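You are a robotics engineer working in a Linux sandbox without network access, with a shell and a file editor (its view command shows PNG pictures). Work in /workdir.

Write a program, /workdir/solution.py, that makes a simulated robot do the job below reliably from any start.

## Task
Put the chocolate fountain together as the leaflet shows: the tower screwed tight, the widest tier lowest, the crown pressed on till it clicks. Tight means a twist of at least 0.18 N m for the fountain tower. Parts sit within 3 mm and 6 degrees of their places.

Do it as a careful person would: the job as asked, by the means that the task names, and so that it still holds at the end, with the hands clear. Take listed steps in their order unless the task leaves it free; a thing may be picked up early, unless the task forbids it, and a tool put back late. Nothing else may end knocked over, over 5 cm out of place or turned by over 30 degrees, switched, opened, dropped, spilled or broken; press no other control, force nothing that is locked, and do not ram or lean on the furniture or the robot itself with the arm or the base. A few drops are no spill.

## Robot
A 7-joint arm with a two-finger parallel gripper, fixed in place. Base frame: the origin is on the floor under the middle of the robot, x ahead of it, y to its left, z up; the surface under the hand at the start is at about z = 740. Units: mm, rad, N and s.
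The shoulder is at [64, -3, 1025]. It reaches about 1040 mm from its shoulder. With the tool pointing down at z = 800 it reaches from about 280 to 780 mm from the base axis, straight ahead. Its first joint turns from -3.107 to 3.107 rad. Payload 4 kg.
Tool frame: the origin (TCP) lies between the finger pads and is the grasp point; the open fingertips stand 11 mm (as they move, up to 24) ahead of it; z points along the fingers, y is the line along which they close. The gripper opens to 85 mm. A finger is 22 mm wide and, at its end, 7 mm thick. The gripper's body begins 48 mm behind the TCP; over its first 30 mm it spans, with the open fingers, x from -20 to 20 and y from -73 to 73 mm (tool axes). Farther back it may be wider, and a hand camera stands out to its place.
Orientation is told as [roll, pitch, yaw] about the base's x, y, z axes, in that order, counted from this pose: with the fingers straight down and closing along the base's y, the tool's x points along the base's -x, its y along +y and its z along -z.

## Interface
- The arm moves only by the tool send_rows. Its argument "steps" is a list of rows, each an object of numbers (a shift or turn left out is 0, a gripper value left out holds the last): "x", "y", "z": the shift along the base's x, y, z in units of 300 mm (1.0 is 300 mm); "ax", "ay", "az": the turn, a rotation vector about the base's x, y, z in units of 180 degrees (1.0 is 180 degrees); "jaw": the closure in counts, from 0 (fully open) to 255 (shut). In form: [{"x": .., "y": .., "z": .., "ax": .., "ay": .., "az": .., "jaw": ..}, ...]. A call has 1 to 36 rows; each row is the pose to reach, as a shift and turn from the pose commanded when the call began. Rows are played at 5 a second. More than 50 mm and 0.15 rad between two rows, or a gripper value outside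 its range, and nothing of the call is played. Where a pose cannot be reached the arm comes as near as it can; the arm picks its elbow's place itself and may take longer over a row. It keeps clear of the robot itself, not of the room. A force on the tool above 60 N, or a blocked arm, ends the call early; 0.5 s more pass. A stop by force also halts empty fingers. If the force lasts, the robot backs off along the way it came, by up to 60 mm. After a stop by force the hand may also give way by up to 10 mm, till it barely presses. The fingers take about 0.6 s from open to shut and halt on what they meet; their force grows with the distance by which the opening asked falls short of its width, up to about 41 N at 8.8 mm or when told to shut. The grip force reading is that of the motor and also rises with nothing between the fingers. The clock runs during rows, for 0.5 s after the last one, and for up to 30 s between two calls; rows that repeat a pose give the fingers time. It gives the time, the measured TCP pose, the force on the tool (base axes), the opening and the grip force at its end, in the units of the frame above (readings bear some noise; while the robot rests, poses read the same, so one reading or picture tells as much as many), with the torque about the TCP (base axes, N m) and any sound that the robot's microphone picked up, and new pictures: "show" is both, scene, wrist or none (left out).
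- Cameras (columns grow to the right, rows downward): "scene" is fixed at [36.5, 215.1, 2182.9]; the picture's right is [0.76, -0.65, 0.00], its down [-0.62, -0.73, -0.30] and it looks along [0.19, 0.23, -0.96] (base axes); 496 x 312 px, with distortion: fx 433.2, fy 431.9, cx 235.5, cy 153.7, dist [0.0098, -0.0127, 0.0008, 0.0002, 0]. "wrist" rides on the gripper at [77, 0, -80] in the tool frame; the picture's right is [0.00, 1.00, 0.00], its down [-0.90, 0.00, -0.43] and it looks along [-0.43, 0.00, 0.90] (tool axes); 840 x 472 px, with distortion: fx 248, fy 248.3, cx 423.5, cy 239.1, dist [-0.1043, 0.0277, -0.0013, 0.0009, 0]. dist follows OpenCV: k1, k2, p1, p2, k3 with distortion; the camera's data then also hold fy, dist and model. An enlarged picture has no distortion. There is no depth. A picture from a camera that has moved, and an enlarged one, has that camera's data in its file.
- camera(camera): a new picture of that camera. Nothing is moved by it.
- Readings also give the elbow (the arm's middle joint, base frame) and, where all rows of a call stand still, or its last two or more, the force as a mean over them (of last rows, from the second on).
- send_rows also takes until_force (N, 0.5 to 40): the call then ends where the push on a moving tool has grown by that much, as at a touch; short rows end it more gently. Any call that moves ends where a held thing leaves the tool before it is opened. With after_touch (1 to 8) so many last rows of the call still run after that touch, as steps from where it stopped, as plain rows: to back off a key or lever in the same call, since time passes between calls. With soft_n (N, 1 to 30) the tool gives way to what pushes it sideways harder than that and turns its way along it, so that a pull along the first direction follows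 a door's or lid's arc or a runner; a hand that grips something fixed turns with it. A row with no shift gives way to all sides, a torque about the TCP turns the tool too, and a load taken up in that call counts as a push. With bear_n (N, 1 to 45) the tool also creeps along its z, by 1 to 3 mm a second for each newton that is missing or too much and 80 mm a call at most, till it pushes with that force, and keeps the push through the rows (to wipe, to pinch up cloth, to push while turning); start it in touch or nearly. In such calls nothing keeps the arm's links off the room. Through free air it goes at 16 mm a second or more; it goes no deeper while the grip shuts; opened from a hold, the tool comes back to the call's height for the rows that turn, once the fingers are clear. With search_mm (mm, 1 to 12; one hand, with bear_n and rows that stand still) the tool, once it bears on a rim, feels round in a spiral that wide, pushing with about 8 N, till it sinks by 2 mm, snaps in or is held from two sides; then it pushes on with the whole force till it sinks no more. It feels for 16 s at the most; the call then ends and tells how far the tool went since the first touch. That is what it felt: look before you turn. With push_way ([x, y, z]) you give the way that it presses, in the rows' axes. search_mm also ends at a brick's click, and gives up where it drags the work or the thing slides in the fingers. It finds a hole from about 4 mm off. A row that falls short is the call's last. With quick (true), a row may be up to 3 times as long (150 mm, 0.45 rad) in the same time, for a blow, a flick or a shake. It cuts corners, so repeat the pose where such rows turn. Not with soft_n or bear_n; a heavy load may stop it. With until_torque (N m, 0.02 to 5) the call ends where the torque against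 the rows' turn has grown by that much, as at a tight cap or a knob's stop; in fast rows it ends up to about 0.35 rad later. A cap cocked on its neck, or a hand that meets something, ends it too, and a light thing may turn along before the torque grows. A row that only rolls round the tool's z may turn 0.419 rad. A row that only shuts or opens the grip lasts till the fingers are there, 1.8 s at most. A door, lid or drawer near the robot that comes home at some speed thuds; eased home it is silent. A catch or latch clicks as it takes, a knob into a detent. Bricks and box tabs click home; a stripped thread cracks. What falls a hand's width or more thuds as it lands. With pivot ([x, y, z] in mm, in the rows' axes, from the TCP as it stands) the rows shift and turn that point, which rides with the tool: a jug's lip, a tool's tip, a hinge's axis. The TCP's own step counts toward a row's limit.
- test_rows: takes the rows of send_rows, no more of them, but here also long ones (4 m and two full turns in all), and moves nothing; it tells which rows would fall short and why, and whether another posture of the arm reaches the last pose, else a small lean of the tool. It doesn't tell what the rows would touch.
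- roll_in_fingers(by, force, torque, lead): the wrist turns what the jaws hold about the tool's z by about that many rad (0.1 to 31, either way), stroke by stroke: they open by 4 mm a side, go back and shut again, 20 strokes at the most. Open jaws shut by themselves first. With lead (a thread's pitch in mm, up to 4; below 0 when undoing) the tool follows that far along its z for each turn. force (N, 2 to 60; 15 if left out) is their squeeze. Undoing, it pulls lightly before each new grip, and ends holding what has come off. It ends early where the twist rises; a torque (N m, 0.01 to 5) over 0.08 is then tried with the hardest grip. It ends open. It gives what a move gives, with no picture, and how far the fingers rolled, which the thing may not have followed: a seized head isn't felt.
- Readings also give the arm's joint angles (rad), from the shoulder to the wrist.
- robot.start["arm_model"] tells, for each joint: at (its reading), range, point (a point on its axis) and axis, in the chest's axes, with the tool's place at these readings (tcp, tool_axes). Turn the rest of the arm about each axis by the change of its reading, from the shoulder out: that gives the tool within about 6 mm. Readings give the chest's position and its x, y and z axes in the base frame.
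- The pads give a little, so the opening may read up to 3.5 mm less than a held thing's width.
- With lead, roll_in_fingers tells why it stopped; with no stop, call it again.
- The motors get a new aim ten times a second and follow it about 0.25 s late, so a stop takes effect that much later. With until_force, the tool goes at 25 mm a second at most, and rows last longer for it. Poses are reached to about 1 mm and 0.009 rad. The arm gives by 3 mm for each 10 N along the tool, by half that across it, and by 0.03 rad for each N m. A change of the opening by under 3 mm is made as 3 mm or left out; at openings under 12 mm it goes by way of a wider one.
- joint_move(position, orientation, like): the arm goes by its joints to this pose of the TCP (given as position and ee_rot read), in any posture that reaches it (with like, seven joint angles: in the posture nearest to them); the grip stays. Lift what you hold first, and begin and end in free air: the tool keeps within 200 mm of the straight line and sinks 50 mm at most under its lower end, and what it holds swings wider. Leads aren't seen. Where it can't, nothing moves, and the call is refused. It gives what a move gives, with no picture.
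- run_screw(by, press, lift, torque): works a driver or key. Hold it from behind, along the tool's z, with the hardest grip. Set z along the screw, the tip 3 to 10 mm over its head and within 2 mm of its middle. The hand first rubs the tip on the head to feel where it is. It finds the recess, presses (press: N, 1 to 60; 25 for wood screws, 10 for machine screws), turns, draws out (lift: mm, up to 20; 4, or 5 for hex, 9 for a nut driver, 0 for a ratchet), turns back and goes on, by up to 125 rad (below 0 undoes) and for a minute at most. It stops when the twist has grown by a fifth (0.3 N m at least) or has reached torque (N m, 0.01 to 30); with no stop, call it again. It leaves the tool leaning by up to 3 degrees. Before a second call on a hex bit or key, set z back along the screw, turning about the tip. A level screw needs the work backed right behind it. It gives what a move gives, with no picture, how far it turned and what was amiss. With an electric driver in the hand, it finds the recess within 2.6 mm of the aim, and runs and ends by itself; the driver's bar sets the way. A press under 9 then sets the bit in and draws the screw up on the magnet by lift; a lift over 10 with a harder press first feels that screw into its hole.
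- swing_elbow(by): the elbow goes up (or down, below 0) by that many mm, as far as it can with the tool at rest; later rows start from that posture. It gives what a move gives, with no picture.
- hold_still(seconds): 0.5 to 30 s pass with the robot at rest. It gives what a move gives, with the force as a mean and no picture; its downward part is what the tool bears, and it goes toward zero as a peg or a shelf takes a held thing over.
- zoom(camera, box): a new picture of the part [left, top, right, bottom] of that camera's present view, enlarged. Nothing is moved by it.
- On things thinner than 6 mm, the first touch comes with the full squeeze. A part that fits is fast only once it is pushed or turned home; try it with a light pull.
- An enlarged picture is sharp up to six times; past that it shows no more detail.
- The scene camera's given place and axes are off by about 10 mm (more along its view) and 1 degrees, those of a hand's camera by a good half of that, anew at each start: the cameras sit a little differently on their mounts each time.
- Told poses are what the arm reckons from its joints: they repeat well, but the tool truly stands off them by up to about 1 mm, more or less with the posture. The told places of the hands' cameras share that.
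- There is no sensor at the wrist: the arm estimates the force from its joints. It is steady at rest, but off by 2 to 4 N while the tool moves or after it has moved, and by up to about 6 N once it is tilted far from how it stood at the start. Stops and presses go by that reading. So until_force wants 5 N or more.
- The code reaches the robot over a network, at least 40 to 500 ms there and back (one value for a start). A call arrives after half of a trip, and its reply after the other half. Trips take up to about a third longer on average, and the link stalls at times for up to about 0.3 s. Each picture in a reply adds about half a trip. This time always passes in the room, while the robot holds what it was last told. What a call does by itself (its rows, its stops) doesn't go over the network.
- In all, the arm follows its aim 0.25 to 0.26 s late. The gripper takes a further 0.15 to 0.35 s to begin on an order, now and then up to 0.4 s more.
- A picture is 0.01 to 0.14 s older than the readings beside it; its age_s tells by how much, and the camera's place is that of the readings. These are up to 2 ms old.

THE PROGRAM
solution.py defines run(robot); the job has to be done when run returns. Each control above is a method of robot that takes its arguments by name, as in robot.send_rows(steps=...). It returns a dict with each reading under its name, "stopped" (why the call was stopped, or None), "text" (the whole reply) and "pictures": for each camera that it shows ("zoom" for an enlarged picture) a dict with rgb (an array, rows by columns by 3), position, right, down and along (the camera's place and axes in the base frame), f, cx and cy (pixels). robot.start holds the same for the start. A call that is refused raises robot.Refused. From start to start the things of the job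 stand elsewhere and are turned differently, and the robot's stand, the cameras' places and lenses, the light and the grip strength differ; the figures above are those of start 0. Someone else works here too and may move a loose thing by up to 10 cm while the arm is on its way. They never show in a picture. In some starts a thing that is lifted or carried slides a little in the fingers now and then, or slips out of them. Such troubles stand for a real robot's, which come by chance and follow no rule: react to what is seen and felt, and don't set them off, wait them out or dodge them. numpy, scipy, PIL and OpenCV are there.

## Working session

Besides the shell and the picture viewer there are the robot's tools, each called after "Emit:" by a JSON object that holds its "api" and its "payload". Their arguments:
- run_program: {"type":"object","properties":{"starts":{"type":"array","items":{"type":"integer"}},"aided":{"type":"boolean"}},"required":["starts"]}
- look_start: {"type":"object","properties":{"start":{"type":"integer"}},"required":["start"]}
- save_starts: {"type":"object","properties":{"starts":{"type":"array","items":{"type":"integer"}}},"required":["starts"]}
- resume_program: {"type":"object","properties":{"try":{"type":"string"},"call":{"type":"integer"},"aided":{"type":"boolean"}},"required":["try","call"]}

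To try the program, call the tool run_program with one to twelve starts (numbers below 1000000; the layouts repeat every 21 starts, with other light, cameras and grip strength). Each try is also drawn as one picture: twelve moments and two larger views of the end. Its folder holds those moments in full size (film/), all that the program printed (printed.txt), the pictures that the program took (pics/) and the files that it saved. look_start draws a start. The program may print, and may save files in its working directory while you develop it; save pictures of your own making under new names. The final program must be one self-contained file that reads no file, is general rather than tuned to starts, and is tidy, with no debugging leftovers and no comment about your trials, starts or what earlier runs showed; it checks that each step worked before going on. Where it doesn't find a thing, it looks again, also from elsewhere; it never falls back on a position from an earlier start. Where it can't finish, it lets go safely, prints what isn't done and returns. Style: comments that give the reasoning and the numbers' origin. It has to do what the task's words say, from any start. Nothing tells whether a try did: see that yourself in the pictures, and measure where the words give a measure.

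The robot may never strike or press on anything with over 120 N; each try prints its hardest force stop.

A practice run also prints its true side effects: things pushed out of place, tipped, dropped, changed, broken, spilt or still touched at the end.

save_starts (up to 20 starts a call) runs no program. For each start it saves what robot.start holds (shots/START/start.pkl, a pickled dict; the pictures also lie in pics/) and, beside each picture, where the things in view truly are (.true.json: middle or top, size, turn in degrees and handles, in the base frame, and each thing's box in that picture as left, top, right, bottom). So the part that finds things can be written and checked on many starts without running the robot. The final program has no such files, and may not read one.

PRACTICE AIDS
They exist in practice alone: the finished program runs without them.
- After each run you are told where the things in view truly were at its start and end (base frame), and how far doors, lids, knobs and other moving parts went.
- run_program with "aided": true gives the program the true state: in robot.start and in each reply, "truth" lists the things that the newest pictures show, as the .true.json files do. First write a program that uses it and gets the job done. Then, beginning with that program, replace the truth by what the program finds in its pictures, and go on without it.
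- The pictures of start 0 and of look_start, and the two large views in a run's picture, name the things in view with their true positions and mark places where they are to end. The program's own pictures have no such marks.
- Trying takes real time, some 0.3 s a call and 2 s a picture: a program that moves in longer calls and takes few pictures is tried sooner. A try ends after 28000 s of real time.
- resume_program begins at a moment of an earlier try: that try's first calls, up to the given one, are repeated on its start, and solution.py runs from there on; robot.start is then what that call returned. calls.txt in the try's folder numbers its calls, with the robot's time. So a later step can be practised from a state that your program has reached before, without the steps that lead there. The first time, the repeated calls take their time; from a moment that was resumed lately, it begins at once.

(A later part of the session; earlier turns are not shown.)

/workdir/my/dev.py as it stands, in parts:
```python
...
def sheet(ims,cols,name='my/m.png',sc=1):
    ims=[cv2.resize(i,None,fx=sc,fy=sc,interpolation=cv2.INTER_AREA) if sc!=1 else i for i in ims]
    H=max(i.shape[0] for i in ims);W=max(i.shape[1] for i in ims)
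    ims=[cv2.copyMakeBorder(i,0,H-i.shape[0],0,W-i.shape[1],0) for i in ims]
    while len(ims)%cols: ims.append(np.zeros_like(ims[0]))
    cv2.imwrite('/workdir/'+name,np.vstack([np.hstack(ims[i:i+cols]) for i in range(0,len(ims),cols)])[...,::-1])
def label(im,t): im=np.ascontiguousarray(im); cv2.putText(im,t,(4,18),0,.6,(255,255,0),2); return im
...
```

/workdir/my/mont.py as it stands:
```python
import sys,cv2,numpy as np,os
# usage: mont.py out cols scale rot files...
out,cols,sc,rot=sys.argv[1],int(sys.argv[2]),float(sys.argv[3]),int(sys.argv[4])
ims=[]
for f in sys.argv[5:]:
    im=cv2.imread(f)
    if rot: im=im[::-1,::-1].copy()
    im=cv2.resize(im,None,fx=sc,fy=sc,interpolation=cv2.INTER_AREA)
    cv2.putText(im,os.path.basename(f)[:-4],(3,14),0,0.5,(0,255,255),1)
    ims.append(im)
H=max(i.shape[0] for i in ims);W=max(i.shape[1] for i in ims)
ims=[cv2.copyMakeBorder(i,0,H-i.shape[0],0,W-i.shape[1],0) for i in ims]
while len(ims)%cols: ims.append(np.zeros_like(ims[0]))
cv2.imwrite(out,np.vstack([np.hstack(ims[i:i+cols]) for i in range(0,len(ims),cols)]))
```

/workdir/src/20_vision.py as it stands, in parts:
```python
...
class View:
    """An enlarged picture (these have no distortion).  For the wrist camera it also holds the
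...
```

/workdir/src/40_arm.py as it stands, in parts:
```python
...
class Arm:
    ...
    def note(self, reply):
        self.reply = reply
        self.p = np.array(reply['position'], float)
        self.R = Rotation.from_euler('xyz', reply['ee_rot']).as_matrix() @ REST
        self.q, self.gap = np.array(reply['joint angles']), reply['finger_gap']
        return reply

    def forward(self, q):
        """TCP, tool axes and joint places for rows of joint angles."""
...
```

Emit:
{"api": "run_program", "payload": {"starts": [0,3,5,6,7,8,9,10,12,14,16,18], "aided": true}}

```text
start 0: the program ran to its end; ended at 79 s after 35 calls; force stops 0; side effects: none; picture: runs/014_start0/film.png
truly, at the start (base frame, mm): fountain motor middle [261.0, 524.0, 806.0], turned -45.0 degrees; fountain bowl middle [114.0, 788.0, 773.0], turned -45.0 degrees; sealing ring middle [263.0, 719.0, 763.0], turned -45.0 degrees; spiral auger middle [523.0, 456.0, 853.0], turned -45.0 degrees; widest tier middle [85.0, 596.0, 770.0], turned -45.0 degrees; spacer sleeve middle [226.0, 380.0, 763.0], turned 138.0 degrees; wide tier middle [329.0, 344.0, 769.0], turned -45.0 degrees; spacer sleeve middle [611.0, 320.0, 763.0], turned -144.0 degrees; narrow tier middle [-34.0, 688.0, 768.0], turned -45.0 degrees; spacer sleeve middle [543.0, 357.0, 763.0], turned -42.0 degrees; narrowest tier middle [411.0, 243.0, 767.0], turned -45.0 degrees; fountain tower middle [429.0, 513.0, 772.0], turned -118.0 degrees; fountain crown middle [496.0, 197.0, 766.0], turned -34.0 degrees; fountain board middle [275.0, 538.0, 766.0], turned -45.0 degrees
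truly, at the end (base frame, mm): fountain motor middle [261.0, 524.0, 806.0], turned -45.0 degrees; fountain bowl middle [114.0, 788.0, 773.0], turned -45.0 degrees; sealing ring middle [263.0, 719.0, 763.0], turned -45.0 degrees; spiral auger middle [523.0, 456.0, 853.0], turned -45.0 degrees; widest tier middle [85.0, 596.0, 770.0], turned -45.0 degrees; spacer sleeve middle [226.0, 380.0, 763.0], turned 138.0 degrees; wide tier middle [329.0, 344.0, 769.0], turned -45.0 degrees; spacer sleeve middle [611.0, 320.0, 763.0], turned -144.0 degrees; narrow tier middle [-34.0, 688.0, 768.0], turned -45.0 degrees; spacer sleeve middle [543.0, 357.0, 763.0], turned -42.0 degrees; narrowest tier middle [411.0, 243.0, 767.0], turned -45.0 degrees; fountain tower middle [429.0, 513.0, 772.0], turned -118.0 degrees; fountain crown middle [496.0, 197.0, 766.0], turned -34.0 degrees; fountain board middle [275.0, 538.0, 766.0], turned -45.0 degrees
aim [322.77 553.35 752.  ] origin [275.22 537.68 752.  ] az 1.127453830325957 1.1900548217120643
['stopped', 'text', '0.93 times; it has an f, cx and cy of its own', 'truth', 'pictures'] 0.93 times; it has an f, cx and cy of its own
REFUSED [ 0.99 -0.03  0.12  1.71  0.03  1.11 -0.09] [ 1.74  0.52  0.    0.98  0.29  1.44 -0.97] [ 325.74  318.07 1121.77] [  43.96  590.37 1120.77]
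REFUSED [ 1.69  0.54 -0.1   0.96  0.35  1.47 -1.  ] [ 1.45  0.22 -0.05  1.37  0.18  1.24 -0.5 ] [  48.93  589.15 1122.3 ] [ 146.51  495.67 1139.69]
REFUSED [ 1.44  0.17 -0.02  1.7   0.3   1.05 -0.68] [ 1.7   0.43 -0.01  1.61  0.61  1.09 -1.37] [ 189.38  434.85 1057.08] [148.38 499.56 998.04]
REFUSED [ 1.7   0.43 -0.01  1.61  0.61  1.09 -1.37] [ 1.96  0.7   0.    1.52  0.92  1.13 -2.06] [146.46 501.78 996.23] [ 64.02 568.63 941.21]
real 33

start 3: the program ran to its end; ended at 64 s after 31 calls; force stops 0; side effects: none; picture: runs/014_start3/film.png
truly, at the start (base frame, mm): fountain motor middle [283.0, 304.0, 806.0], turned 136.0 degrees; fountain bowl middle [199.0, 646.0, 773.0], turned -45.0 degrees; sealing ring middle [347.0, 575.0, 763.0], turned -45.0 degrees; spiral auger middle [605.0, 310.0, 853.0], turned -45.0 degrees; widest tier middle [169.0, 453.0, 770.0], turned -45.0 degrees; spacer sleeve middle [698.0, 150.0, 758.0], turned 98.0 degrees; wide tier middle [460.0, 250.0, 769.0], turned -126.0 degrees; spacer sleeve middle [405.0, 407.0, 763.0], turned 2.0 degrees; narrow tier middle [50.0, 547.0, 768.0], turned -45.0 degrees; spacer sleeve middle [758.0, 241.0, 758.0], turned 34.0 degrees; narrowest tier middle [535.0, 120.0, 767.0], turned 141.0 degrees; fountain tower middle [332.0, 442.0, 772.0], turned -157.0 degrees; fountain crown middle [629.0, 192.0, 766.0], turned 129.0 degrees; fountain board middle [358.0, 395.0, 766.0], turned -45.0 degrees
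truly, at the end (base frame, mm): fountain motor middle [283.0, 304.0, 806.0], turned 136.0 degrees; fountain bowl middle [199.0, 646.0, 773.0], turned -45.0 degrees; sealing ring middle [347.0, 575.0, 763.0], turned -45.0 degrees; spiral auger middle [605.0, 310.0, 853.0], turned -45.0 degrees; widest tier middle [169.0, 453.0, 770.0], turned -45.0 degrees; spacer sleeve middle [698.0, 150.0, 758.0], turned 98.0 degrees; wide tier middle [460.0, 250.0, 769.0], turned -126.0 degrees; spacer sleeve middle [405.0, 407.0, 763.0], turned 2.0 degrees; narrow tier middle [50.0, 547.0, 768.0], turned -45.0 degrees; spacer sleeve middle [758.0, 241.0, 758.0], turned 34.0 degrees; narrowest tier middle [535.0, 120.0, 767.0], turned 141.0 degrees; fountain tower middle [332.0, 442.0, 772.0], turned -157.0 degrees; fountain crown middle [629.0, 192.0, 766.0], turned 129.0 degrees; fountain board middle [358.0, 395.0, 766.0], turned -45.0 degrees
aim [433.26 454.78 752.  ] origin [360.22 395.68 752.  ] az 0.8835365164596559 0.921726781511666
['stopped', 'text', '0.93 times; it has an f, cx and cy of its own', 'truth', 'pictures'] 0.93 times; it has an f, cx and cy of its own
REFUSED [ 0.99  0.05  0.04  1.62  0.05  1.2  -0.17] [ 1.58  0.15  0.    1.52  0.26  1.24 -0.85] [ 308.65  336.68 1115.46] [ 129.01  448.71 1120.85]
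no [ 190.39  177.76 1128.35]
REFUSED [ 1.57  0.34 -0.28  1.72  0.61  1.22 -1.67] [ 2.01  0.5   0.    1.93  0.84  1.18 -2.39] [ 115.05  424.7  1001.43] [104.87 398.67 941.34]
real 27

start 5: the program ran to its end; ended at 70 s after 32 calls; force stops 0; side effects: none; picture: runs/014_start5/film.png
truly, at the start (base frame, mm): fountain motor middle [241.0, 421.0, 806.0], turned -45.0 degrees; fountain bowl middle [96.0, 686.0, 773.0], turned -45.0 degrees; sealing ring middle [244.0, 615.0, 763.0], turned -45.0 degrees; spiral auger middle [502.0, 350.0, 853.0], turned -45.0 degrees; widest tier middle [66.0, 494.0, 770.0], turned -45.0 degrees; spacer sleeve middle [396.0, 529.0, 763.0], turned -146.0 degrees; wide tier middle [332.0, 210.0, 769.0], turned -73.0 degrees; spacer sleeve middle [169.0, 321.0, 763.0], turned -152.0 degrees; narrow tier middle [-96.0, 627.0, 768.0], turned -63.0 degrees; spacer sleeve middle [551.0, 191.0, 763.0], turned -51.0 degrees; narrowest tier middle [416.0, 96.0, 767.0], turned -112.0 degrees; fountain tower middle [189.0, 559.0, 772.0], turned -7.0 degrees; fountain crown middle [593.0, 326.0, 766.0], turned 31.0 degrees
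truly, at the end (base frame, mm): fountain motor middle [241.0, 421.0, 806.0], turned -45.0 degrees; fountain bowl middle [96.0, 686.0, 773.0], turned -45.0 degrees; sealing ring middle [244.0, 615.0, 763.0], turned -45.0 degrees; spiral auger middle [502.0, 350.0, 853.0], turned -45.0 degrees; widest tier middle [66.0, 494.0, 770.0], turned -45.0 degrees; spacer sleeve middle [396.0, 529.0, 763.0], turned -146.0 degrees; wide tier middle [332.0, 210.0, 769.0], turned -73.0 degrees; spacer sleeve middle [169.0, 321.0, 763.0], turned -152.0 degrees; narrow tier middle [-96.0, 627.0, 768.0], turned -63.0 degrees; spacer sleeve middle [551.0, 191.0, 763.0], turned -51.0 degrees; narrowest tier middle [416.0, 96.0, 767.0], turned -112.0 degrees; fountain tower middle [189.0, 559.0, 772.0], turned -7.0 degrees; fountain crown middle [593.0, 326.0, 766.0], turned 31.0 degrees; fountain board middle [255.0, 435.0, 766.0], turned -45.0 degrees
aim [275.   422.65 752.  ] origin [257.22 435.68 752.  ] az 1.1002115139580741 1.1457258092911402
['stopped', 'text', '0.93 times; it has an f, cx and cy of its own', 'truth', 'pictures'] 0.93 times; it has an f, cx and cy of its own
REFUSED [ 1.23  0.02 -0.    1.61  0.13  1.24 -0.46] [ 1.83  0.27  0.    1.36  0.31  1.34 -1.09] [ 223.23  372.97 1128.15] [  25.9   488.33 1120.81]
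no [ 179.16  277.16 1128.35]
REFUSED [ 1.49  0.31 -0.48  1.34  0.47  1.39 -1.21] [ 1.78  0.44 -0.24  1.56  0.68  1.27 -1.73] [  27.83  489.39 1117.4 ] [  38.64  487.79 1013.78]
REFUSED [ 1.78  0.44 -0.24  1.56  0.68  1.27 -1.73] [ 2.08  0.57  0.    1.78  0.9   1.14 -2.26] [  38.92  487.47 1010.95] [ 45.99 473.33 941.25]
REFUSED [ 1.41  0.25 -0.01  1.79  0.12  1.12 -1.02] [ 1.51  0.25  0.    1.78  0.22  1.15 -1.84] [151.78 367.21 982.31] [143.12 371.46 987.89]
real 29

start 6: the program ran to its end; ended at 66 s after 32 calls; force stops 0; side effects: none; picture: runs/014_start6/film.png
truly, at the start (base frame, mm): fountain motor middle [282.0, 509.0, 806.0], turned -46.0 degrees; fountain bowl middle [140.0, 776.0, 773.0], turned -46.0 degrees; sealing ring middle [288.0, 704.0, 763.0], turned -46.0 degrees; spiral auger middle [543.0, 435.0, 853.0], turned -46.0 degrees; widest tier middle [108.0, 584.0, 770.0], turned -46.0 degrees; spacer sleeve middle [591.0, 483.0, 758.0], turned -8.0 degrees; wide tier middle [347.0, 328.0, 769.0], turned -46.0 degrees; spacer sleeve middle [516.0, 164.0, 759.0], turned -62.0 degrees; narrow tier middle [-19.0, 720.0, 768.0], turned -133.0 degrees; spacer sleeve middle [611.0, 314.0, 763.0], turned -145.0 degrees; narrowest tier middle [401.0, 185.0, 767.0], turned -133.0 degrees; fountain tower middle [511.0, 540.0, 769.0], turned 20.0 degrees; fountain crown middle [636.0, 413.0, 766.0], turned -75.0 degrees
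truly, at the end (base frame, mm): fountain motor middle [282.0, 509.0, 806.0], turned -46.0 degrees; fountain bowl middle [140.0, 776.0, 773.0], turned -46.0 degrees; sealing ring middle [288.0, 704.0, 763.0], turned -46.0 degrees; spiral auger middle [543.0, 435.0, 853.0], turned -46.0 degrees; widest tier middle [108.0, 584.0, 770.0], turned -46.0 degrees; spacer sleeve middle [591.0, 483.0, 758.0], turned -8.0 degrees; wide tier middle [347.0, 328.0, 769.0], turned -46.0 degrees; spacer sleeve middle [516.0, 164.0, 759.0], turned -62.0 degrees; narrow tier middle [-19.0, 720.0, 768.0], turned -133.0 degrees; spacer sleeve middle [611.0, 314.0, 763.0], turned -145.0 degrees; narrowest tier middle [401.0, 185.0, 767.0], turned -133.0 degrees; fountain tower middle [511.0, 540.0, 769.0], turned 20.0 degrees; fountain crown middle [636.0, 413.0, 766.0], turned -75.0 degrees; fountain board middle [296.0, 523.0, 766.0], turned -46.0 degrees
aim [325.2  491.09 752.  ] origin [296.83 522.91 752.  ] az 1.0756493802516625 1.1455304336512104
['stopped', 'text', '0.93 times; it has an f, cx and cy of its own', 'truth', 'pictures'] 0.93 times; it has an f, cx and cy of its own
REFUSED [ 0.91 -0.03  0.11  1.71  0.01  1.11 -0.03] [ 1.71  0.49  0.    1.04  0.28  1.41 -0.95] [ 342.66  302.5  1120.54] [  66.49  579.62 1120.84]
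REFUSED [ 1.68  0.42  0.01  1.62  0.61  1.09 -1.38] [ 1.93  0.69  0.    1.54  0.92  1.13 -2.07] [166.03 492.27 997.79] [ 87.25 562.49 941.38]
real 28

start 7: the program ran to its end; ended at 70 s after 32 calls; force stops 0; side effects: none; picture: runs/014_start7/film.png
truly, at the start (base frame, mm): fountain motor middle [221.0, 425.0, 806.0], turned -45.0 degrees; fountain bowl middle [77.0, 691.0, 773.0], turned -45.0 degrees; sealing ring middle [226.0, 619.0, 763.0], turned -45.0 degrees; spiral auger middle [483.0, 353.0, 853.0], turned -45.0 degrees; widest tier middle [47.0, 498.0, 770.0], turned -45.0 degrees; spacer sleeve middle [391.0, 318.0, 763.0], turned -75.0 degrees; wide tier middle [292.0, 228.0, 769.0], turned 145.0 degrees; spacer sleeve middle [375.0, 458.0, 763.0], turned 71.0 degrees; narrow tier middle [-122.0, 647.0, 768.0], turned -135.0 degrees; spacer sleeve middle [578.0, 194.0, 758.0], turned 177.0 degrees; narrowest tier middle [411.0, 139.0, 767.0], turned 103.0 degrees; fountain tower middle [542.0, 377.0, 768.0], turned 155.0 degrees; fountain crown middle [630.0, 271.0, 762.0], turned 69.0 degrees; fountain board middle [236.0, 439.0, 766.0], turned -45.0 degrees
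truly, at the end (base frame, mm): fountain motor middle [221.0, 425.0, 806.0], turned -45.0 degrees; fountain bowl middle [77.0, 691.0, 773.0], turned -45.0 degrees; sealing ring middle [226.0, 619.0, 763.0], turned -45.0 degrees; spiral auger middle [483.0, 353.0, 853.0], turned -45.0 degrees; widest tier middle [47.0, 498.0, 770.0], turned -45.0 degrees; spacer sleeve middle [391.0, 318.0, 763.0], turned -75.0 degrees; wide tier middle [292.0, 228.0, 769.0], turned 145.0 degrees; spacer sleeve middle [375.0, 458.0, 763.0], turned 71.0 degrees; narrow tier middle [-122.0, 647.0, 768.0], turned -135.0 degrees; spacer sleeve middle [578.0, 194.0, 758.0], turned 177.0 degrees; narrowest tier middle [411.0, 139.0, 767.0], turned 103.0 degrees; fountain tower middle [542.0, 377.0, 768.0], turned 155.0 degrees; fountain crown middle [630.0, 271.0, 762.0], turned 69.0 degrees; fountain board middle [236.0, 439.0, 766.0], turned -45.0 degrees
aim [281.7  429.97 752.  ] origin [238.22 440.68 752.  ] az 1.094739094292552 1.1864876799088229
['stopped', 'text', '0.93 times; it has an f, cx and cy of its own', 'truth', 'pictures'] 0.93 times; it has an f, cx and cy of its own
REFUSED [ 1.28  0.02 -0.    1.61  0.14  1.26 -0.52] [ 1.86  0.3   0.    1.32  0.31  1.36 -1.12] [ 206.95  377.87 1130.7 ] [   7.03  493.23 1120.74]
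no [ 165.53  278.59 1128.35]
REFUSED [ 1.55  0.34 -0.47  1.3   0.48  1.42 -1.24] [ 1.84  0.45 -0.23  1.54  0.69  1.28 -1.75] [   7.72  493.9  1116.49] [  15.97  488.32 1013.8 ]
REFUSED [ 1.84  0.45 -0.23  1.54  0.69  1.28 -1.75] [ 2.13  0.57  0.    1.78  0.89  1.14 -2.26] [  16.22  487.86 1011.  ] [ 24.06 468.63 941.32]
real 29

start 8: the program ran to its end; ended at 69 s after 32 calls; force stops 0; side effects: none; picture: runs/014_start8/film.png
truly, at the start (base frame, mm): fountain motor middle [308.0, 487.0, 806.0], turned -45.0 degrees; fountain bowl middle [163.0, 752.0, 773.0], turned -45.0 degrees; sealing ring middle [312.0, 681.0, 763.0], turned -45.0 degrees; spiral auger middle [570.0, 416.0, 853.0], turned -45.0 degrees; widest tier middle [134.0, 559.0, 770.0], turned -45.0 degrees; spacer sleeve middle [525.0, 442.0, 763.0], turned -138.0 degrees; wide tier middle [413.0, 242.0, 769.0], turned -23.0 degrees; spacer sleeve middle [612.0, 474.0, 758.0], turned 117.0 degrees; narrow tier middle [-51.0, 705.0, 766.0], turned -12.0 degrees; spacer sleeve middle [593.0, 233.0, 763.0], turned 42.0 degrees; narrowest tier middle [502.0, 113.0, 764.0], turned 54.0 degrees; fountain tower middle [734.0, 303.0, 760.0], turned -50.0 degrees; fountain crown middle [497.0, 527.0, 766.0], turned 178.0 degrees; fountain board middle [322.0, 501.0, 766.0], turned -45.0 degrees
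truly, at the end (base frame, mm): fountain motor middle [308.0, 487.0, 806.0], turned -45.0 degrees; fountain bowl middle [163.0, 752.0, 773.0], turned -45.0 degrees; sealing ring middle [312.0, 681.0, 763.0], turned -45.0 degrees; spiral auger middle [570.0, 416.0, 853.0], turned -45.0 degrees; widest tier middle [134.0, 559.0, 770.0], turned -45.0 degrees; spacer sleeve middle [525.0, 442.0, 763.0], turned -138.0 degrees; wide tier middle [413.0, 242.0, 769.0], turned -23.0 degrees; spacer sleeve middle [612.0, 474.0, 758.0], turned 117.0 degrees; narrow tier middle [-51.0, 705.0, 766.0], turned -12.0 degrees; spacer sleeve middle [593.0, 233.0, 763.0], turned 42.0 degrees; narrowest tier middle [502.0, 113.0, 764.0], turned 54.0 degrees; fountain tower middle [734.0, 303.0, 760.0], turned -50.0 degrees; fountain crown middle [497.0, 527.0, 766.0], turned 178.0 degrees; fountain board middle [322.0, 501.0, 766.0], turned -45.0 degrees
aim [328.39 465.98 752.  ] origin [324.22 501.68 752.  ] az 1.0482345995476001 1.0860436708334542
['stopped', 'text', '0.93 times; it has an f, cx and cy of its own', 'truth', 'pictures'] 0.93 times; it has an f, cx and cy of its own
REFUSED [ 1.61  0.41 -0.01  1.65  0.61  1.09 -1.39] [ 1.88  0.68  0.    1.56  0.92  1.13 -2.09] [193.02 476.51 996.92] [116.84 552.07 941.26]
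real 29

start 9: the program ran to its end; ended at 59 s after 30 calls; force stops 0; side effects: none; picture: runs/014_start9/film.png
truly, at the start (base frame, mm): fountain motor middle [559.0, 196.0, 806.0], turned -91.0 degrees; fountain bowl middle [650.0, 484.0, 773.0], turned -91.0 degrees; sealing ring middle [702.0, 328.0, 763.0], turned -91.0 degrees; spiral auger middle [690.0, -42.0, 853.0], turned -91.0 degrees; widest tier middle [491.0, 372.0, 770.0], turned -91.0 degrees; spacer sleeve middle [727.0, 144.0, 763.0], turned 90.0 degrees; wide tier middle [476.0, 22.0, 769.0], turned -91.0 degrees; spacer sleeve middle [668.0, -218.0, 759.0], turned 141.0 degrees; narrow tier middle [475.0, 522.0, 768.0], turned -91.0 degrees; spacer sleeve middle [514.0, -84.0, 763.0], turned 43.0 degrees; narrowest tier middle [559.0, -217.0, 764.0], turned 38.0 degrees; fountain tower middle [725.0, 20.0, 848.0], turned -65.0 degrees; fountain crown middle [642.0, 24.0, 766.0], turned 14.0 degrees; fountain board middle [579.0, 195.0, 766.0], turned -91.0 degrees
truly, at the end (base frame, mm): fountain motor middle [559.0, 196.0, 806.0], turned -91.0 degrees; fountain bowl middle [650.0, 484.0, 773.0], turned -91.0 degrees; sealing ring middle [702.0, 328.0, 763.0], turned -91.0 degrees; spiral auger middle [690.0, -42.0, 853.0], turned -91.0 degrees; widest tier middle [491.0, 372.0, 770.0], turned -91.0 degrees; spacer sleeve middle [727.0, 144.0, 763.0], turned 90.0 degrees; wide tier middle [476.0, 22.0, 769.0], turned -91.0 degrees; spacer sleeve middle [668.0, -218.0, 759.0], turned 141.0 degrees; narrow tier middle [475.0, 522.0, 768.0], turned -91.0 degrees; spacer sleeve middle [514.0, -84.0, 763.0], turned 43.0 degrees; narrowest tier middle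 [559.0, -217.0, 764.0], turned 38.0 degrees; fountain tower middle [725.0, 20.0, 848.0], turned -65.0 degrees; fountain crown middle [642.0, 24.0, 766.0], turned 14.0 degrees; fountain board middle [579.0, 195.0, 766.0], turned -91.0 degrees
aim [592.95 155.15 752.  ] origin [581.93 194.14 752.  ] az 0.28328348528273173 0.3561135563648373
['stopped', 'text', '0.93 times; it has an f, cx and cy of its own', 'truth', 'pictures'] 0.93 times; it has an f, cx and cy of its own
real 27

start 10: the program ran to its end; ended at 87 s after 36 calls; force stops 0; side effects: none; picture: runs/014_start10/film.png
truly, at the start (base frame, mm): fountain motor middle [238.0, 486.0, 806.0], turned -45.0 degrees; fountain bowl middle [93.0, 752.0, 773.0], turned -45.0 degrees; sealing ring middle [241.0, 681.0, 763.0], turned -45.0 degrees; spiral auger middle [499.0, 416.0, 853.0], turned -45.0 degrees; widest tier middle [63.0, 559.0, 770.0], turned -45.0 degrees; spacer sleeve middle [363.0, 554.0, 763.0], turned 25.0 degrees; wide tier middle [555.0, 252.0, 769.0], turned -158.0 degrees; spacer sleeve middle [385.0, 439.0, 763.0], turned -103.0 degrees; narrow tier middle [-74.0, 636.0, 768.0], turned 45.0 degrees; spacer sleeve middle [484.0, 152.0, 759.0], turned -44.0 degrees; narrowest tier middle [386.0, 204.0, 767.0], turned -45.0 degrees; fountain tower middle [460.0, 359.0, 772.0], turned 72.0 degrees; fountain crown middle [625.0, 397.0, 760.0], turned 28.0 degrees; fountain board middle [252.0, 501.0, 766.0], turned -45.0 degrees
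truly, at the end (base frame, mm): fountain motor middle [238.0, 486.0, 806.0], turned -45.0 degrees; fountain bowl middle [93.0, 752.0, 773.0], turned -45.0 degrees; sealing ring middle [241.0, 681.0, 763.0], turned -45.0 degrees; spiral auger middle [499.0, 416.0, 853.0], turned -45.0 degrees; widest tier middle [63.0, 559.0, 770.0], turned -45.0 degrees; spacer sleeve middle [363.0, 554.0, 763.0], turned 25.0 degrees; wide tier middle [555.0, 252.0, 769.0], turned -158.0 degrees; spacer sleeve middle [385.0, 439.0, 763.0], turned -103.0 degrees; narrow tier middle [-74.0, 636.0, 768.0], turned 45.0 degrees; spacer sleeve middle [484.0, 152.0, 759.0], turned -44.0 degrees; narrowest tier middle [386.0, 204.0, 767.0], turned -45.0 degrees; fountain tower middle [460.0, 359.0, 772.0], turned 72.0 degrees; fountain crown middle [625.0, 397.0, 760.0], turned 28.0 degrees; fountain board middle [252.0, 501.0, 766.0], turned -45.0 degrees
aim [270.27 449.58 752.  ] origin [254.22 501.68 752.  ] az 1.1333244780869596 1.2014279802570078
['stopped', 'text', '0.93 times; it has an f, cx and cy of its own', 'truth', 'pictures'] 0.93 times; it has an f, cx and cy of its own
REFUSED [ 0.86 -0.12  0.02  1.79  0.02  1.13 -0.06] [ 1.8   0.44  0.    1.12  0.3   1.4  -1.03] [ 305.15  281.14 1121.34] [  23.04  554.37 1120.73]
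REFUSED [ 1.63  0.47 -0.3   1.09  0.45  1.46 -1.13] [ 1.42  0.13 -0.15  1.48  0.23  1.24 -0.56] [  27.41  553.2  1121.04] [ 124.44  455.03 1139.2 ]
REFUSED [ 1.44  0.08 -0.03  1.8   0.29  1.06 -0.7 ] [ 1.74  0.36 -0.02  1.72  0.6   1.09 -1.42] [ 171.71  393.39 1057.58] [130.46 458.64 998.9 ]
REFUSED [ 1.74  0.36 -0.02  1.72  0.6   1.09 -1.42] [ 2.04  0.64  0.    1.64  0.92  1.13 -2.15] [128.46 460.88 997.09] [ 40.56 527.64 941.27]
real 34

start 12: the program ran to its end; ended at 75 s after 34 calls; force stops 0; side effects: none; picture: runs/014_start12/film.png
truly, at the start (base frame, mm): fountain motor middle [346.0, 371.0, 806.0], turned -45.0 degrees; fountain bowl middle [201.0, 636.0, 773.0], turned -45.0 degrees; sealing ring middle [350.0, 565.0, 763.0], turned -45.0 degrees; spiral auger middle [608.0, 300.0, 853.0], turned -45.0 degrees; widest tier middle [136.0, 422.0, 770.0], turned 58.0 degrees; spacer sleeve middle [270.0, 283.0, 763.0], turned -55.0 degrees; wide tier middle [413.0, 191.0, 769.0], turned -45.0 degrees; spacer sleeve middle [483.0, 266.0, 763.0], turned 176.0 degrees; narrow tier middle [-7.0, 573.0, 768.0], turned 59.0 degrees; spacer sleeve middle [701.0, 266.0, 763.0], turned 122.0 degrees; narrowest tier middle [489.0, 39.0, 767.0], turned -96.0 degrees; fountain tower middle [542.0, 116.0, 773.0], turned 152.0 degrees; fountain crown middle [650.0, 357.0, 761.0], turned 36.0 degrees; fountain board middle [361.0, 385.0, 766.0], turned -45.0 degrees
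truly, at the end (base frame, mm): fountain motor middle [346.0, 371.0, 806.0], turned -45.0 degrees; fountain bowl middle [201.0, 636.0, 773.0], turned -45.0 degrees; sealing ring middle [350.0, 565.0, 763.0], turned -45.0 degrees; spiral auger middle [608.0, 300.0, 853.0], turned -45.0 degrees; widest tier middle [136.0, 422.0, 770.0], turned 58.0 degrees; spacer sleeve middle [270.0, 283.0, 763.0], turned -55.0 degrees; wide tier middle [413.0, 191.0, 769.0], turned -45.0 degrees; spacer sleeve middle [483.0, 266.0, 763.0], turned 176.0 degrees; narrow tier middle [-7.0, 573.0, 768.0], turned 59.0 degrees; spacer sleeve middle [701.0, 266.0, 763.0], turned 122.0 degrees; narrowest tier middle [489.0, 39.0, 767.0], turned -96.0 degrees; fountain tower middle [542.0, 116.0, 773.0], turned 152.0 degrees; fountain crown middle [650.0, 357.0, 761.0], turned 36.0 degrees; fountain board middle [361.0, 385.0, 766.0], turned -45.0 degrees
aim [383.16 386.21 752.  ] origin [362.22 385.68 752.  ] az 0.8740487293936592 0.9061385679282945
['stopped', 'text', '0.93 times; it has an f, cx and cy of its own', 'truth', 'pictures'] 0.93 times; it has an f, cx and cy of its own
REFUSED [ 0.99  0.03  0.06  1.64  0.04  1.2  -0.15] [ 1.58  0.12  0.    1.55  0.26  1.23 -0.85] [ 309.59  327.59 1115.26] [ 131.16  438.63 1120.92]
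REFUSED [ 1.5   0.28 -0.    1.82  0.6   1.12 -1.49] [ 1.81  0.58  0.    1.75  0.9   1.14 -2.24] [ 238.16  380.82 1001.39] [170.28 470.07 941.5 ]
real 32

start 14: the program ran to its end; ended at 84 s after 35 calls; force stops 0; side effects: none; picture: runs/014_start14/film.png
truly, at the start (base frame, mm): fountain motor middle [183.0, 463.0, 806.0], turned -45.0 degrees; fountain bowl middle [38.0, 728.0, 773.0], turned -45.0 degrees; sealing ring middle [187.0, 658.0, 763.0], turned -45.0 degrees; spiral auger middle [445.0, 393.0, 853.0], turned -45.0 degrees; widest tier middle [9.0, 536.0, 770.0], turned -45.0 degrees; spacer sleeve middle [272.0, 563.0, 763.0], turned 106.0 degrees; wide tier middle [251.0, 283.0, 769.0], turned -45.0 degrees; spacer sleeve middle [144.0, 332.0, 763.0], turned -153.0 degrees; narrow tier middle [-189.0, 657.0, 764.0], turned -143.0 degrees; spacer sleeve middle [392.0, 120.0, 763.0], turned -84.0 degrees; narrowest tier middle [332.0, 181.0, 767.0], turned -45.0 degrees; fountain tower middle [481.0, 203.0, 770.0], turned -107.0 degrees; fountain crown middle [376.0, 409.0, 766.0], turned -52.0 degrees
truly, at the end (base frame, mm): fountain motor middle [183.0, 463.0, 806.0], turned -45.0 degrees; fountain bowl middle [38.0, 728.0, 773.0], turned -45.0 degrees; sealing ring middle [187.0, 658.0, 763.0], turned -45.0 degrees; spiral auger middle [445.0, 393.0, 853.0], turned -45.0 degrees; widest tier middle [9.0, 536.0, 770.0], turned -45.0 degrees; spacer sleeve middle [272.0, 563.0, 763.0], turned 106.0 degrees; wide tier middle [251.0, 283.0, 769.0], turned -45.0 degrees; spacer sleeve middle [144.0, 332.0, 763.0], turned -153.0 degrees; narrow tier middle [-189.0, 657.0, 764.0], turned -143.0 degrees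; spacer sleeve middle [392.0, 120.0, 763.0], turned -84.0 degrees; narrowest tier middle [332.0, 181.0, 767.0], turned -45.0 degrees; fountain tower middle [481.0, 203.0, 770.0], turned -107.0 degrees; fountain crown middle [376.0, 409.0, 766.0], turned -52.0 degrees; fountain board middle [197.0, 477.0, 766.0], turned -45.0 degrees
aim [225.97 447.6  752.  ] origin [199.22 477.68 752.  ] az 1.2157033600108464 1.287203286557596
['stopped', 'text', '0.93 times; it has an f, cx and cy of its own', 'truth', 'pictures'] 0.93 times; it has an f, cx and cy of its own
REFUSED [ 0.96 -0.25  0.    1.89  0.07  1.16 -0.19] [ 1.92  0.42  0.    1.15  0.32  1.43 -1.16] [ 251.09  257.52 1123.23] [ -31.92  530.15 1120.73]
REFUSED [ 1.59  0.48 -0.58  1.13  0.59  1.52 -1.33] [ 1.45  0.09 -0.29  1.53  0.3   1.29 -0.67] [ -27.43  528.01 1120.84] [  75.49  427.46 1139.85]
REFUSED [ 1.61 -0.    0.01  1.87  0.3   1.08 -0.74] [ 1.9   0.3   0.    1.8   0.6   1.11 -1.48] [ 127.52  366.36 1060.32] [  79.77  428.39 1003.02]
REFUSED [ 1.9   0.3   0.    1.8   0.6   1.11 -1.48] [ 2.19  0.6   0.    1.73  0.91  1.14 -2.22] [  77.52  430.43 1001.18] [-17.44 486.26 941.27]
real 33

start 16: the program ran to its end; ended at 71 s after 33 calls; force stops 0; side effects: none; picture: runs/014_start16/film.png
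truly, at the start (base frame, mm): fountain motor middle [273.0, 522.0, 806.0], turned -45.0 degrees; fountain bowl middle [128.0, 787.0, 773.0], turned -45.0 degrees; sealing ring middle [276.0, 716.0, 763.0], turned -45.0 degrees; spiral auger middle [534.0, 451.0, 853.0], turned -45.0 degrees; widest tier middle [98.0, 595.0, 770.0], turned -45.0 degrees; spacer sleeve middle [617.0, 354.0, 763.0], turned 155.0 degrees; wide tier middle [431.0, 306.0, 769.0], turned 142.0 degrees; spacer sleeve middle [481.0, 412.0, 763.0], turned 149.0 degrees; narrow tier middle [-21.0, 688.0, 768.0], turned -45.0 degrees; spacer sleeve middle [522.0, 526.0, 763.0], turned -95.0 degrees; narrowest tier middle [550.0, 248.0, 767.0], turned 92.0 degrees; fountain tower middle [363.0, 663.0, 769.0], turned 93.0 degrees; fountain crown middle [418.0, 554.0, 766.0], turned -46.0 degrees; fountain board middle [287.0, 536.0, 766.0], turned -45.0 degrees
truly, at the end (base frame, mm): fountain motor middle [273.0, 522.0, 806.0], turned -45.0 degrees; fountain bowl middle [128.0, 787.0, 773.0], turned -45.0 degrees; sealing ring middle [276.0, 716.0, 763.0], turned -45.0 degrees; spiral auger middle [534.0, 451.0, 853.0], turned -45.0 degrees; widest tier middle [98.0, 595.0, 770.0], turned -45.0 degrees; spacer sleeve middle [617.0, 354.0, 763.0], turned 155.0 degrees; wide tier middle [431.0, 306.0, 769.0], turned 142.0 degrees; spacer sleeve middle [481.0, 412.0, 763.0], turned 149.0 degrees; narrow tier middle [-21.0, 688.0, 768.0], turned -45.0 degrees; spacer sleeve middle [522.0, 526.0, 763.0], turned -95.0 degrees; narrowest tier middle [550.0, 248.0, 767.0], turned 92.0 degrees; fountain tower middle [363.0, 663.0, 769.0], turned 93.0 degrees; fountain crown middle [418.0,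 554.0, 766.0], turned -46.0 degrees; fountain board middle [287.0, 536.0, 766.0], turned -45.0 degrees
aim [339.93 536.53 752.  ] origin [289.22 536.68 752.  ] az 1.0899147589892206 1.16714432771503
['stopped', 'text', '0.93 times; it has an f, cx and cy of its own', 'truth', 'pictures'] 0.93 times; it has an f, cx and cy of its own
REFUSED [ 1.   -0.01  0.17  1.69  0.02  1.11 -0.05] [ 1.72  0.51  0.    0.99  0.28  1.43 -0.94] [ 339.23  317.75 1122.21] [  58.    589.57 1120.73]
REFUSED [ 1.68  0.44 -0.    1.6   0.61  1.09 -1.37] [ 1.94  0.7   0.    1.51  0.92  1.13 -2.06] [158.08 502.24 996.74] [ 77.11 570.92 941.21]
real 29

start 18: the program ran to its end; ended at 80 s after 33 calls; force stops 0; side effects: none; picture: runs/014_start18/film.png
truly, at the start (base frame, mm): fountain motor middle [273.0, 522.0, 806.0], turned -45.0 degrees; fountain bowl middle [128.0, 787.0, 773.0], turned -45.0 degrees; sealing ring middle [276.0, 716.0, 763.0], turned -45.0 degrees; spiral auger middle [534.0, 451.0, 853.0], turned -45.0 degrees; widest tier middle [98.0, 595.0, 770.0], turned -45.0 degrees; spacer sleeve middle [423.0, 397.0, 763.0], turned -122.0 degrees; wide tier middle [340.0, 342.0, 769.0], turned -45.0 degrees; spacer sleeve middle [408.0, 602.0, 763.0], turned 149.0 degrees; narrow tier middle [-90.0, 741.0, 766.0], turned -47.0 degrees; spacer sleeve middle [450.0, 466.0, 763.0], turned 142.0 degrees; narrowest tier middle [391.0, 236.0, 767.0], turned -56.0 degrees; fountain tower middle [536.0, 212.0, 768.0], turned -67.0 degrees; fountain crown middle [619.0, 397.0, 766.0], turned -170.0 degrees; fountain board middle [287.0, 536.0, 766.0], turned -45.0 degrees
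truly, at the end (base frame, mm): fountain motor middle [273.0, 522.0, 806.0], turned -45.0 degrees; fountain bowl middle [128.0, 787.0, 773.0], turned -45.0 degrees; sealing ring middle [276.0, 716.0, 763.0], turned -45.0 degrees; spiral auger middle [534.0, 451.0, 853.0], turned -45.0 degrees; widest tier middle [98.0, 595.0, 770.0], turned -45.0 degrees; spacer sleeve middle [423.0, 397.0, 763.0], turned -122.0 degrees; wide tier middle [340.0, 342.0, 769.0], turned -45.0 degrees; spacer sleeve middle [408.0, 602.0, 763.0], turned 149.0 degrees; narrow tier middle [-90.0, 741.0, 766.0], turned -47.0 degrees; spacer sleeve middle [450.0, 466.0, 763.0], turned 142.0 degrees; narrowest tier middle [391.0, 236.0, 767.0], turned -56.0 degrees; fountain tower middle [536.0, 212.0, 768.0], turned -67.0 degrees; fountain crown middle [619.0, 397.0, 766.0], turned -170.0 degrees; fountain board middle [287.0, 536.0, 766.0], turned -45.0 degrees
aim [264.09 497.3  752.  ] origin [289.22 536.68 752.  ] az 1.1813668504869965 1.16714432771503
['stopped', 'text', '0.93 times; it has an f, cx and cy of its own', 'truth', 'pictures'] 0.93 times; it has an f, cx and cy of its own
REFUSED [ 1.03 -0.01  0.2   1.69  0.02  1.11 -0.06] [ 1.72  0.51  0.    0.99  0.28  1.43 -0.94] [ 338.98  317.44 1121.39] [  57.91  589.56 1120.76]
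REFUSED [ 1.44  0.17  0.01  1.69  0.3   1.05 -0.68] [ 1.69  0.44  0.    1.6   0.61  1.09 -1.37] [ 199.35  434.09 1057.74] [159.46 500.07 999.07]
REFUSED [ 1.69  0.44  0.    1.6   0.61  1.09 -1.37] [ 1.94  0.7   0.    1.51  0.92  1.13 -2.06] [157.59 502.33 997.26] [ 76.98 570.94 941.21]
real 33
```

```bash
cd /workdir && cp solution.py my/collect.py && cat > solution.py <<'E'
exec(open('/workdir/my/dev.py').read())
def run(robot):
    a=Arm(robot)
    def jm(q,like=True):
        ps,Rs,_=a.forward(np.array(q))
        try:
            kw=dict(like=list(map(float,q))) if like else {}
            t=a.reply['clock']; a.note(robot.joint_move(position=ps[0].tolist(),orientation=Rotation.from_matrix(Rs[0]@REST).as_euler('xyz').tolist(),**kw)); return 'ok%.2f/%.1fs'%(abs(a.q-q).max(),a.reply['clock']-t)
        except robot.Refused as e: run.msg=str(e); return 'NO'
    A=np.array([0.99,0.05,0.0,1.62,0.05,1.2,-0.17]); B=np.array([1.58,0.15,0.,1.52,0.26,1.24,-0.85])
    print(jm(A),jm(B),jm(B,False),a.q,getattr(run,'msg',''))
    print(jm(A),[jm(A+s*(B-A)) for s in np.arange(1,16)/10])
    for name,base in (('A',A),('high',np.array([0,-.3,0,1.5,0,1.2,0])),('q7',A+[0,0,0,0,0,0,1.2]),('low',np.array([0,.4,0,1.7,0,1.0,0]))):
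        out=[]
        for q1 in np.arange(1.0,2.7,.2):
            q=base.copy(); q[0]=q1; out.append('%.1f:%s'%(q1,jm(q)[:2]))
        print(name,' '.join(out)); jm(A)
E
```

```text
(no output)
```

Emit:
{"api": "run_program", "payload": {"starts": [3], "aided": true}}

```text
start 3: the program ran to its end; ended at 82 s after 59 calls; force stops 0; side effects: none; picture: runs/015_start3/film.png
truly, at the start (base frame, mm): fountain motor middle [283.0, 304.0, 806.0], turned 136.0 degrees; fountain bowl middle [199.0, 646.0, 773.0], turned -45.0 degrees; sealing ring middle [347.0, 575.0, 763.0], turned -45.0 degrees; spiral auger middle [605.0, 310.0, 853.0], turned -45.0 degrees; widest tier middle [169.0, 453.0, 770.0], turned -45.0 degrees; spacer sleeve middle [698.0, 150.0, 758.0], turned 98.0 degrees; wide tier middle [460.0, 250.0, 769.0], turned -126.0 degrees; spacer sleeve middle [405.0, 407.0, 763.0], turned 2.0 degrees; narrow tier middle [50.0, 547.0, 768.0], turned -45.0 degrees; spacer sleeve middle [758.0, 241.0, 758.0], turned 34.0 degrees; narrowest tier middle [535.0, 120.0, 767.0], turned 141.0 degrees; fountain tower middle [332.0, 442.0, 772.0], turned -157.0 degrees; fountain crown middle [629.0, 192.0, 766.0], turned 129.0 degrees; fountain board middle [358.0, 395.0, 766.0], turned -45.0 degrees
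truly, at the end (base frame, mm): fountain motor middle [283.0, 304.0, 806.0], turned 136.0 degrees; fountain bowl middle [199.0, 646.0, 773.0], turned -45.0 degrees; sealing ring middle [347.0, 575.0, 763.0], turned -45.0 degrees; spiral auger middle [605.0, 310.0, 853.0], turned -45.0 degrees; widest tier middle [169.0, 453.0, 770.0], turned -45.0 degrees; spacer sleeve middle [698.0, 150.0, 758.0], turned 98.0 degrees; wide tier middle [460.0, 250.0, 769.0], turned -126.0 degrees; spacer sleeve middle [405.0, 407.0, 763.0], turned 2.0 degrees; narrow tier middle [50.0, 547.0, 768.0], turned -45.0 degrees; spacer sleeve middle [758.0, 241.0, 758.0], turned 34.0 degrees; narrowest tier middle [535.0, 120.0, 767.0], turned 141.0 degrees; fountain tower middle [332.0, 442.0, 772.0], turned -157.0 degrees; fountain crown middle [629.0, 192.0, 766.0], turned 129.0 degrees; fountain board middle [358.0, 395.0, 766.0], turned -45.0 degrees
ok0.15/6.7s NO ok0.70/3.2s [ 1.02  0.21 -0.7   1.5   0.42  1.29 -0.99] it found no way there; nothing moved
ok0.15/3.1s ['ok0.18/1.2s', 'ok0.04/1.2s', 'ok0.07/1.0s', 'ok0.09/0.9s', 'ok0.12/1.0s', 'ok0.03/0.9s', 'NO', 'NO', 'NO', 'NO', 'NO', 'NO', 'NO', 'NO', 'NO']
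A 1.0:ok 1.2:ok 1.4:ok 1.6:ok 1.8:NO 2.0:NO 2.2:NO 2.4:NO 2.6:NO
high 1.0:ok 1.2:NO 1.4:NO 1.6:NO 1.8:NO 2.0:NO 2.2:NO 2.4:NO 2.6:ok
q7 1.0:ok 1.2:ok 1.4:ok 1.6:ok 1.8:NO 2.0:NO 2.2:NO 2.4:NO 2.6:NO
low 1.0:ok 1.2:ok 1.4:ok 1.6:ok 1.8:NO 2.0:NO 2.2:NO 2.4:NO 2.6:NO
```

```bash
cd /workdir && ls runs/015_start3 runs/015_start3/film | head -40; python my/mont.py my/m.png 3 1.2 0 shots/3/pics/000_scene.png shots/0/pics/000_scene.png shots/14/pics/000_scene.png $(ls runs/015_start3/film/*.png | sed -n '3p;7p;11p')
```

```text
runs/015_start3:
calls.txt
film
film.png
pics
printed.txt
solution.py

runs/015_start3/film:
00_0s.png
01_7s.png
02_13s.png
03_18s.png
04_24s.png
05_30s.png
06_47s.png
07_61s.png
08_66s.png
09_74s.png
10_79s.png
11_82s.png
```

View /workdir/my/m.png

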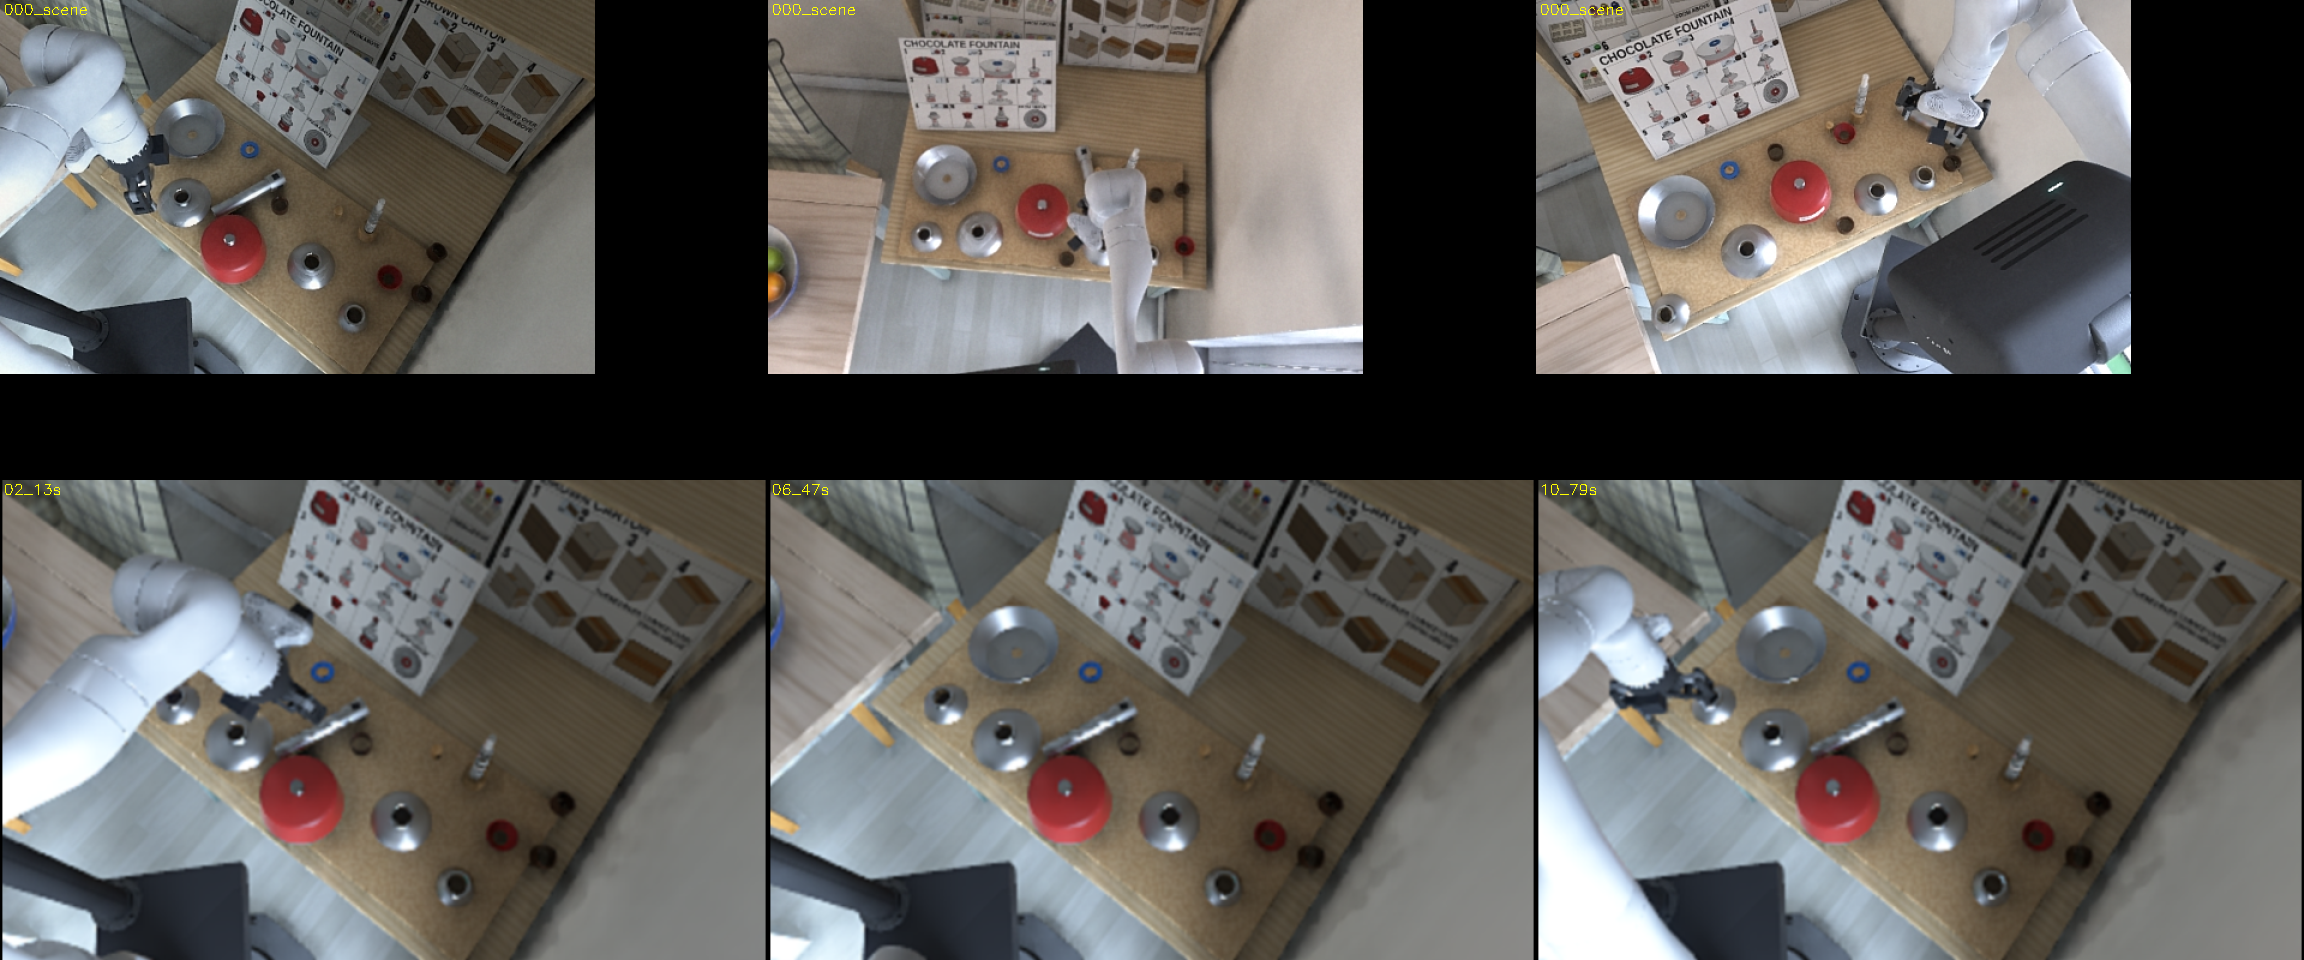

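```bash
cd /workdir && cat > my/t3.py <<'E'
exec(open('/workdir/my/dev.py').read())
ims=[]
for s in (14,3,1,10,11,13,15,17,19):
    S=pickle.load(open(f'shots/{s}/start.pkl','rb'))['pictures']['scene']
    v=View(S); im=cv2.resize(np.clip((v.rgb/255.)**.6*255,0,255).astype(np.uint8),None,fx=1.3,fy=1.3)
    print(s,S['position'])
    ims.append(label(im,str(s)))
sheet(ims,3)
E
python my/t3.py
```

```text
14 [-113.2  329.4 1836.1]
3 [ 367.2  -35.5 1809. ]
1 [  10.5  355.4 1870.7]
10 [ -16.3  119.6 2167.8]
11 [-448.2  505.2 2009.5]
13 [ 151.6   64.5 1887.5]
15 [ 263.1  179.7 1831.6]
17 [ 252.   168.5 1846. ]
19 [ 216.2   56.3 1798. ]
```

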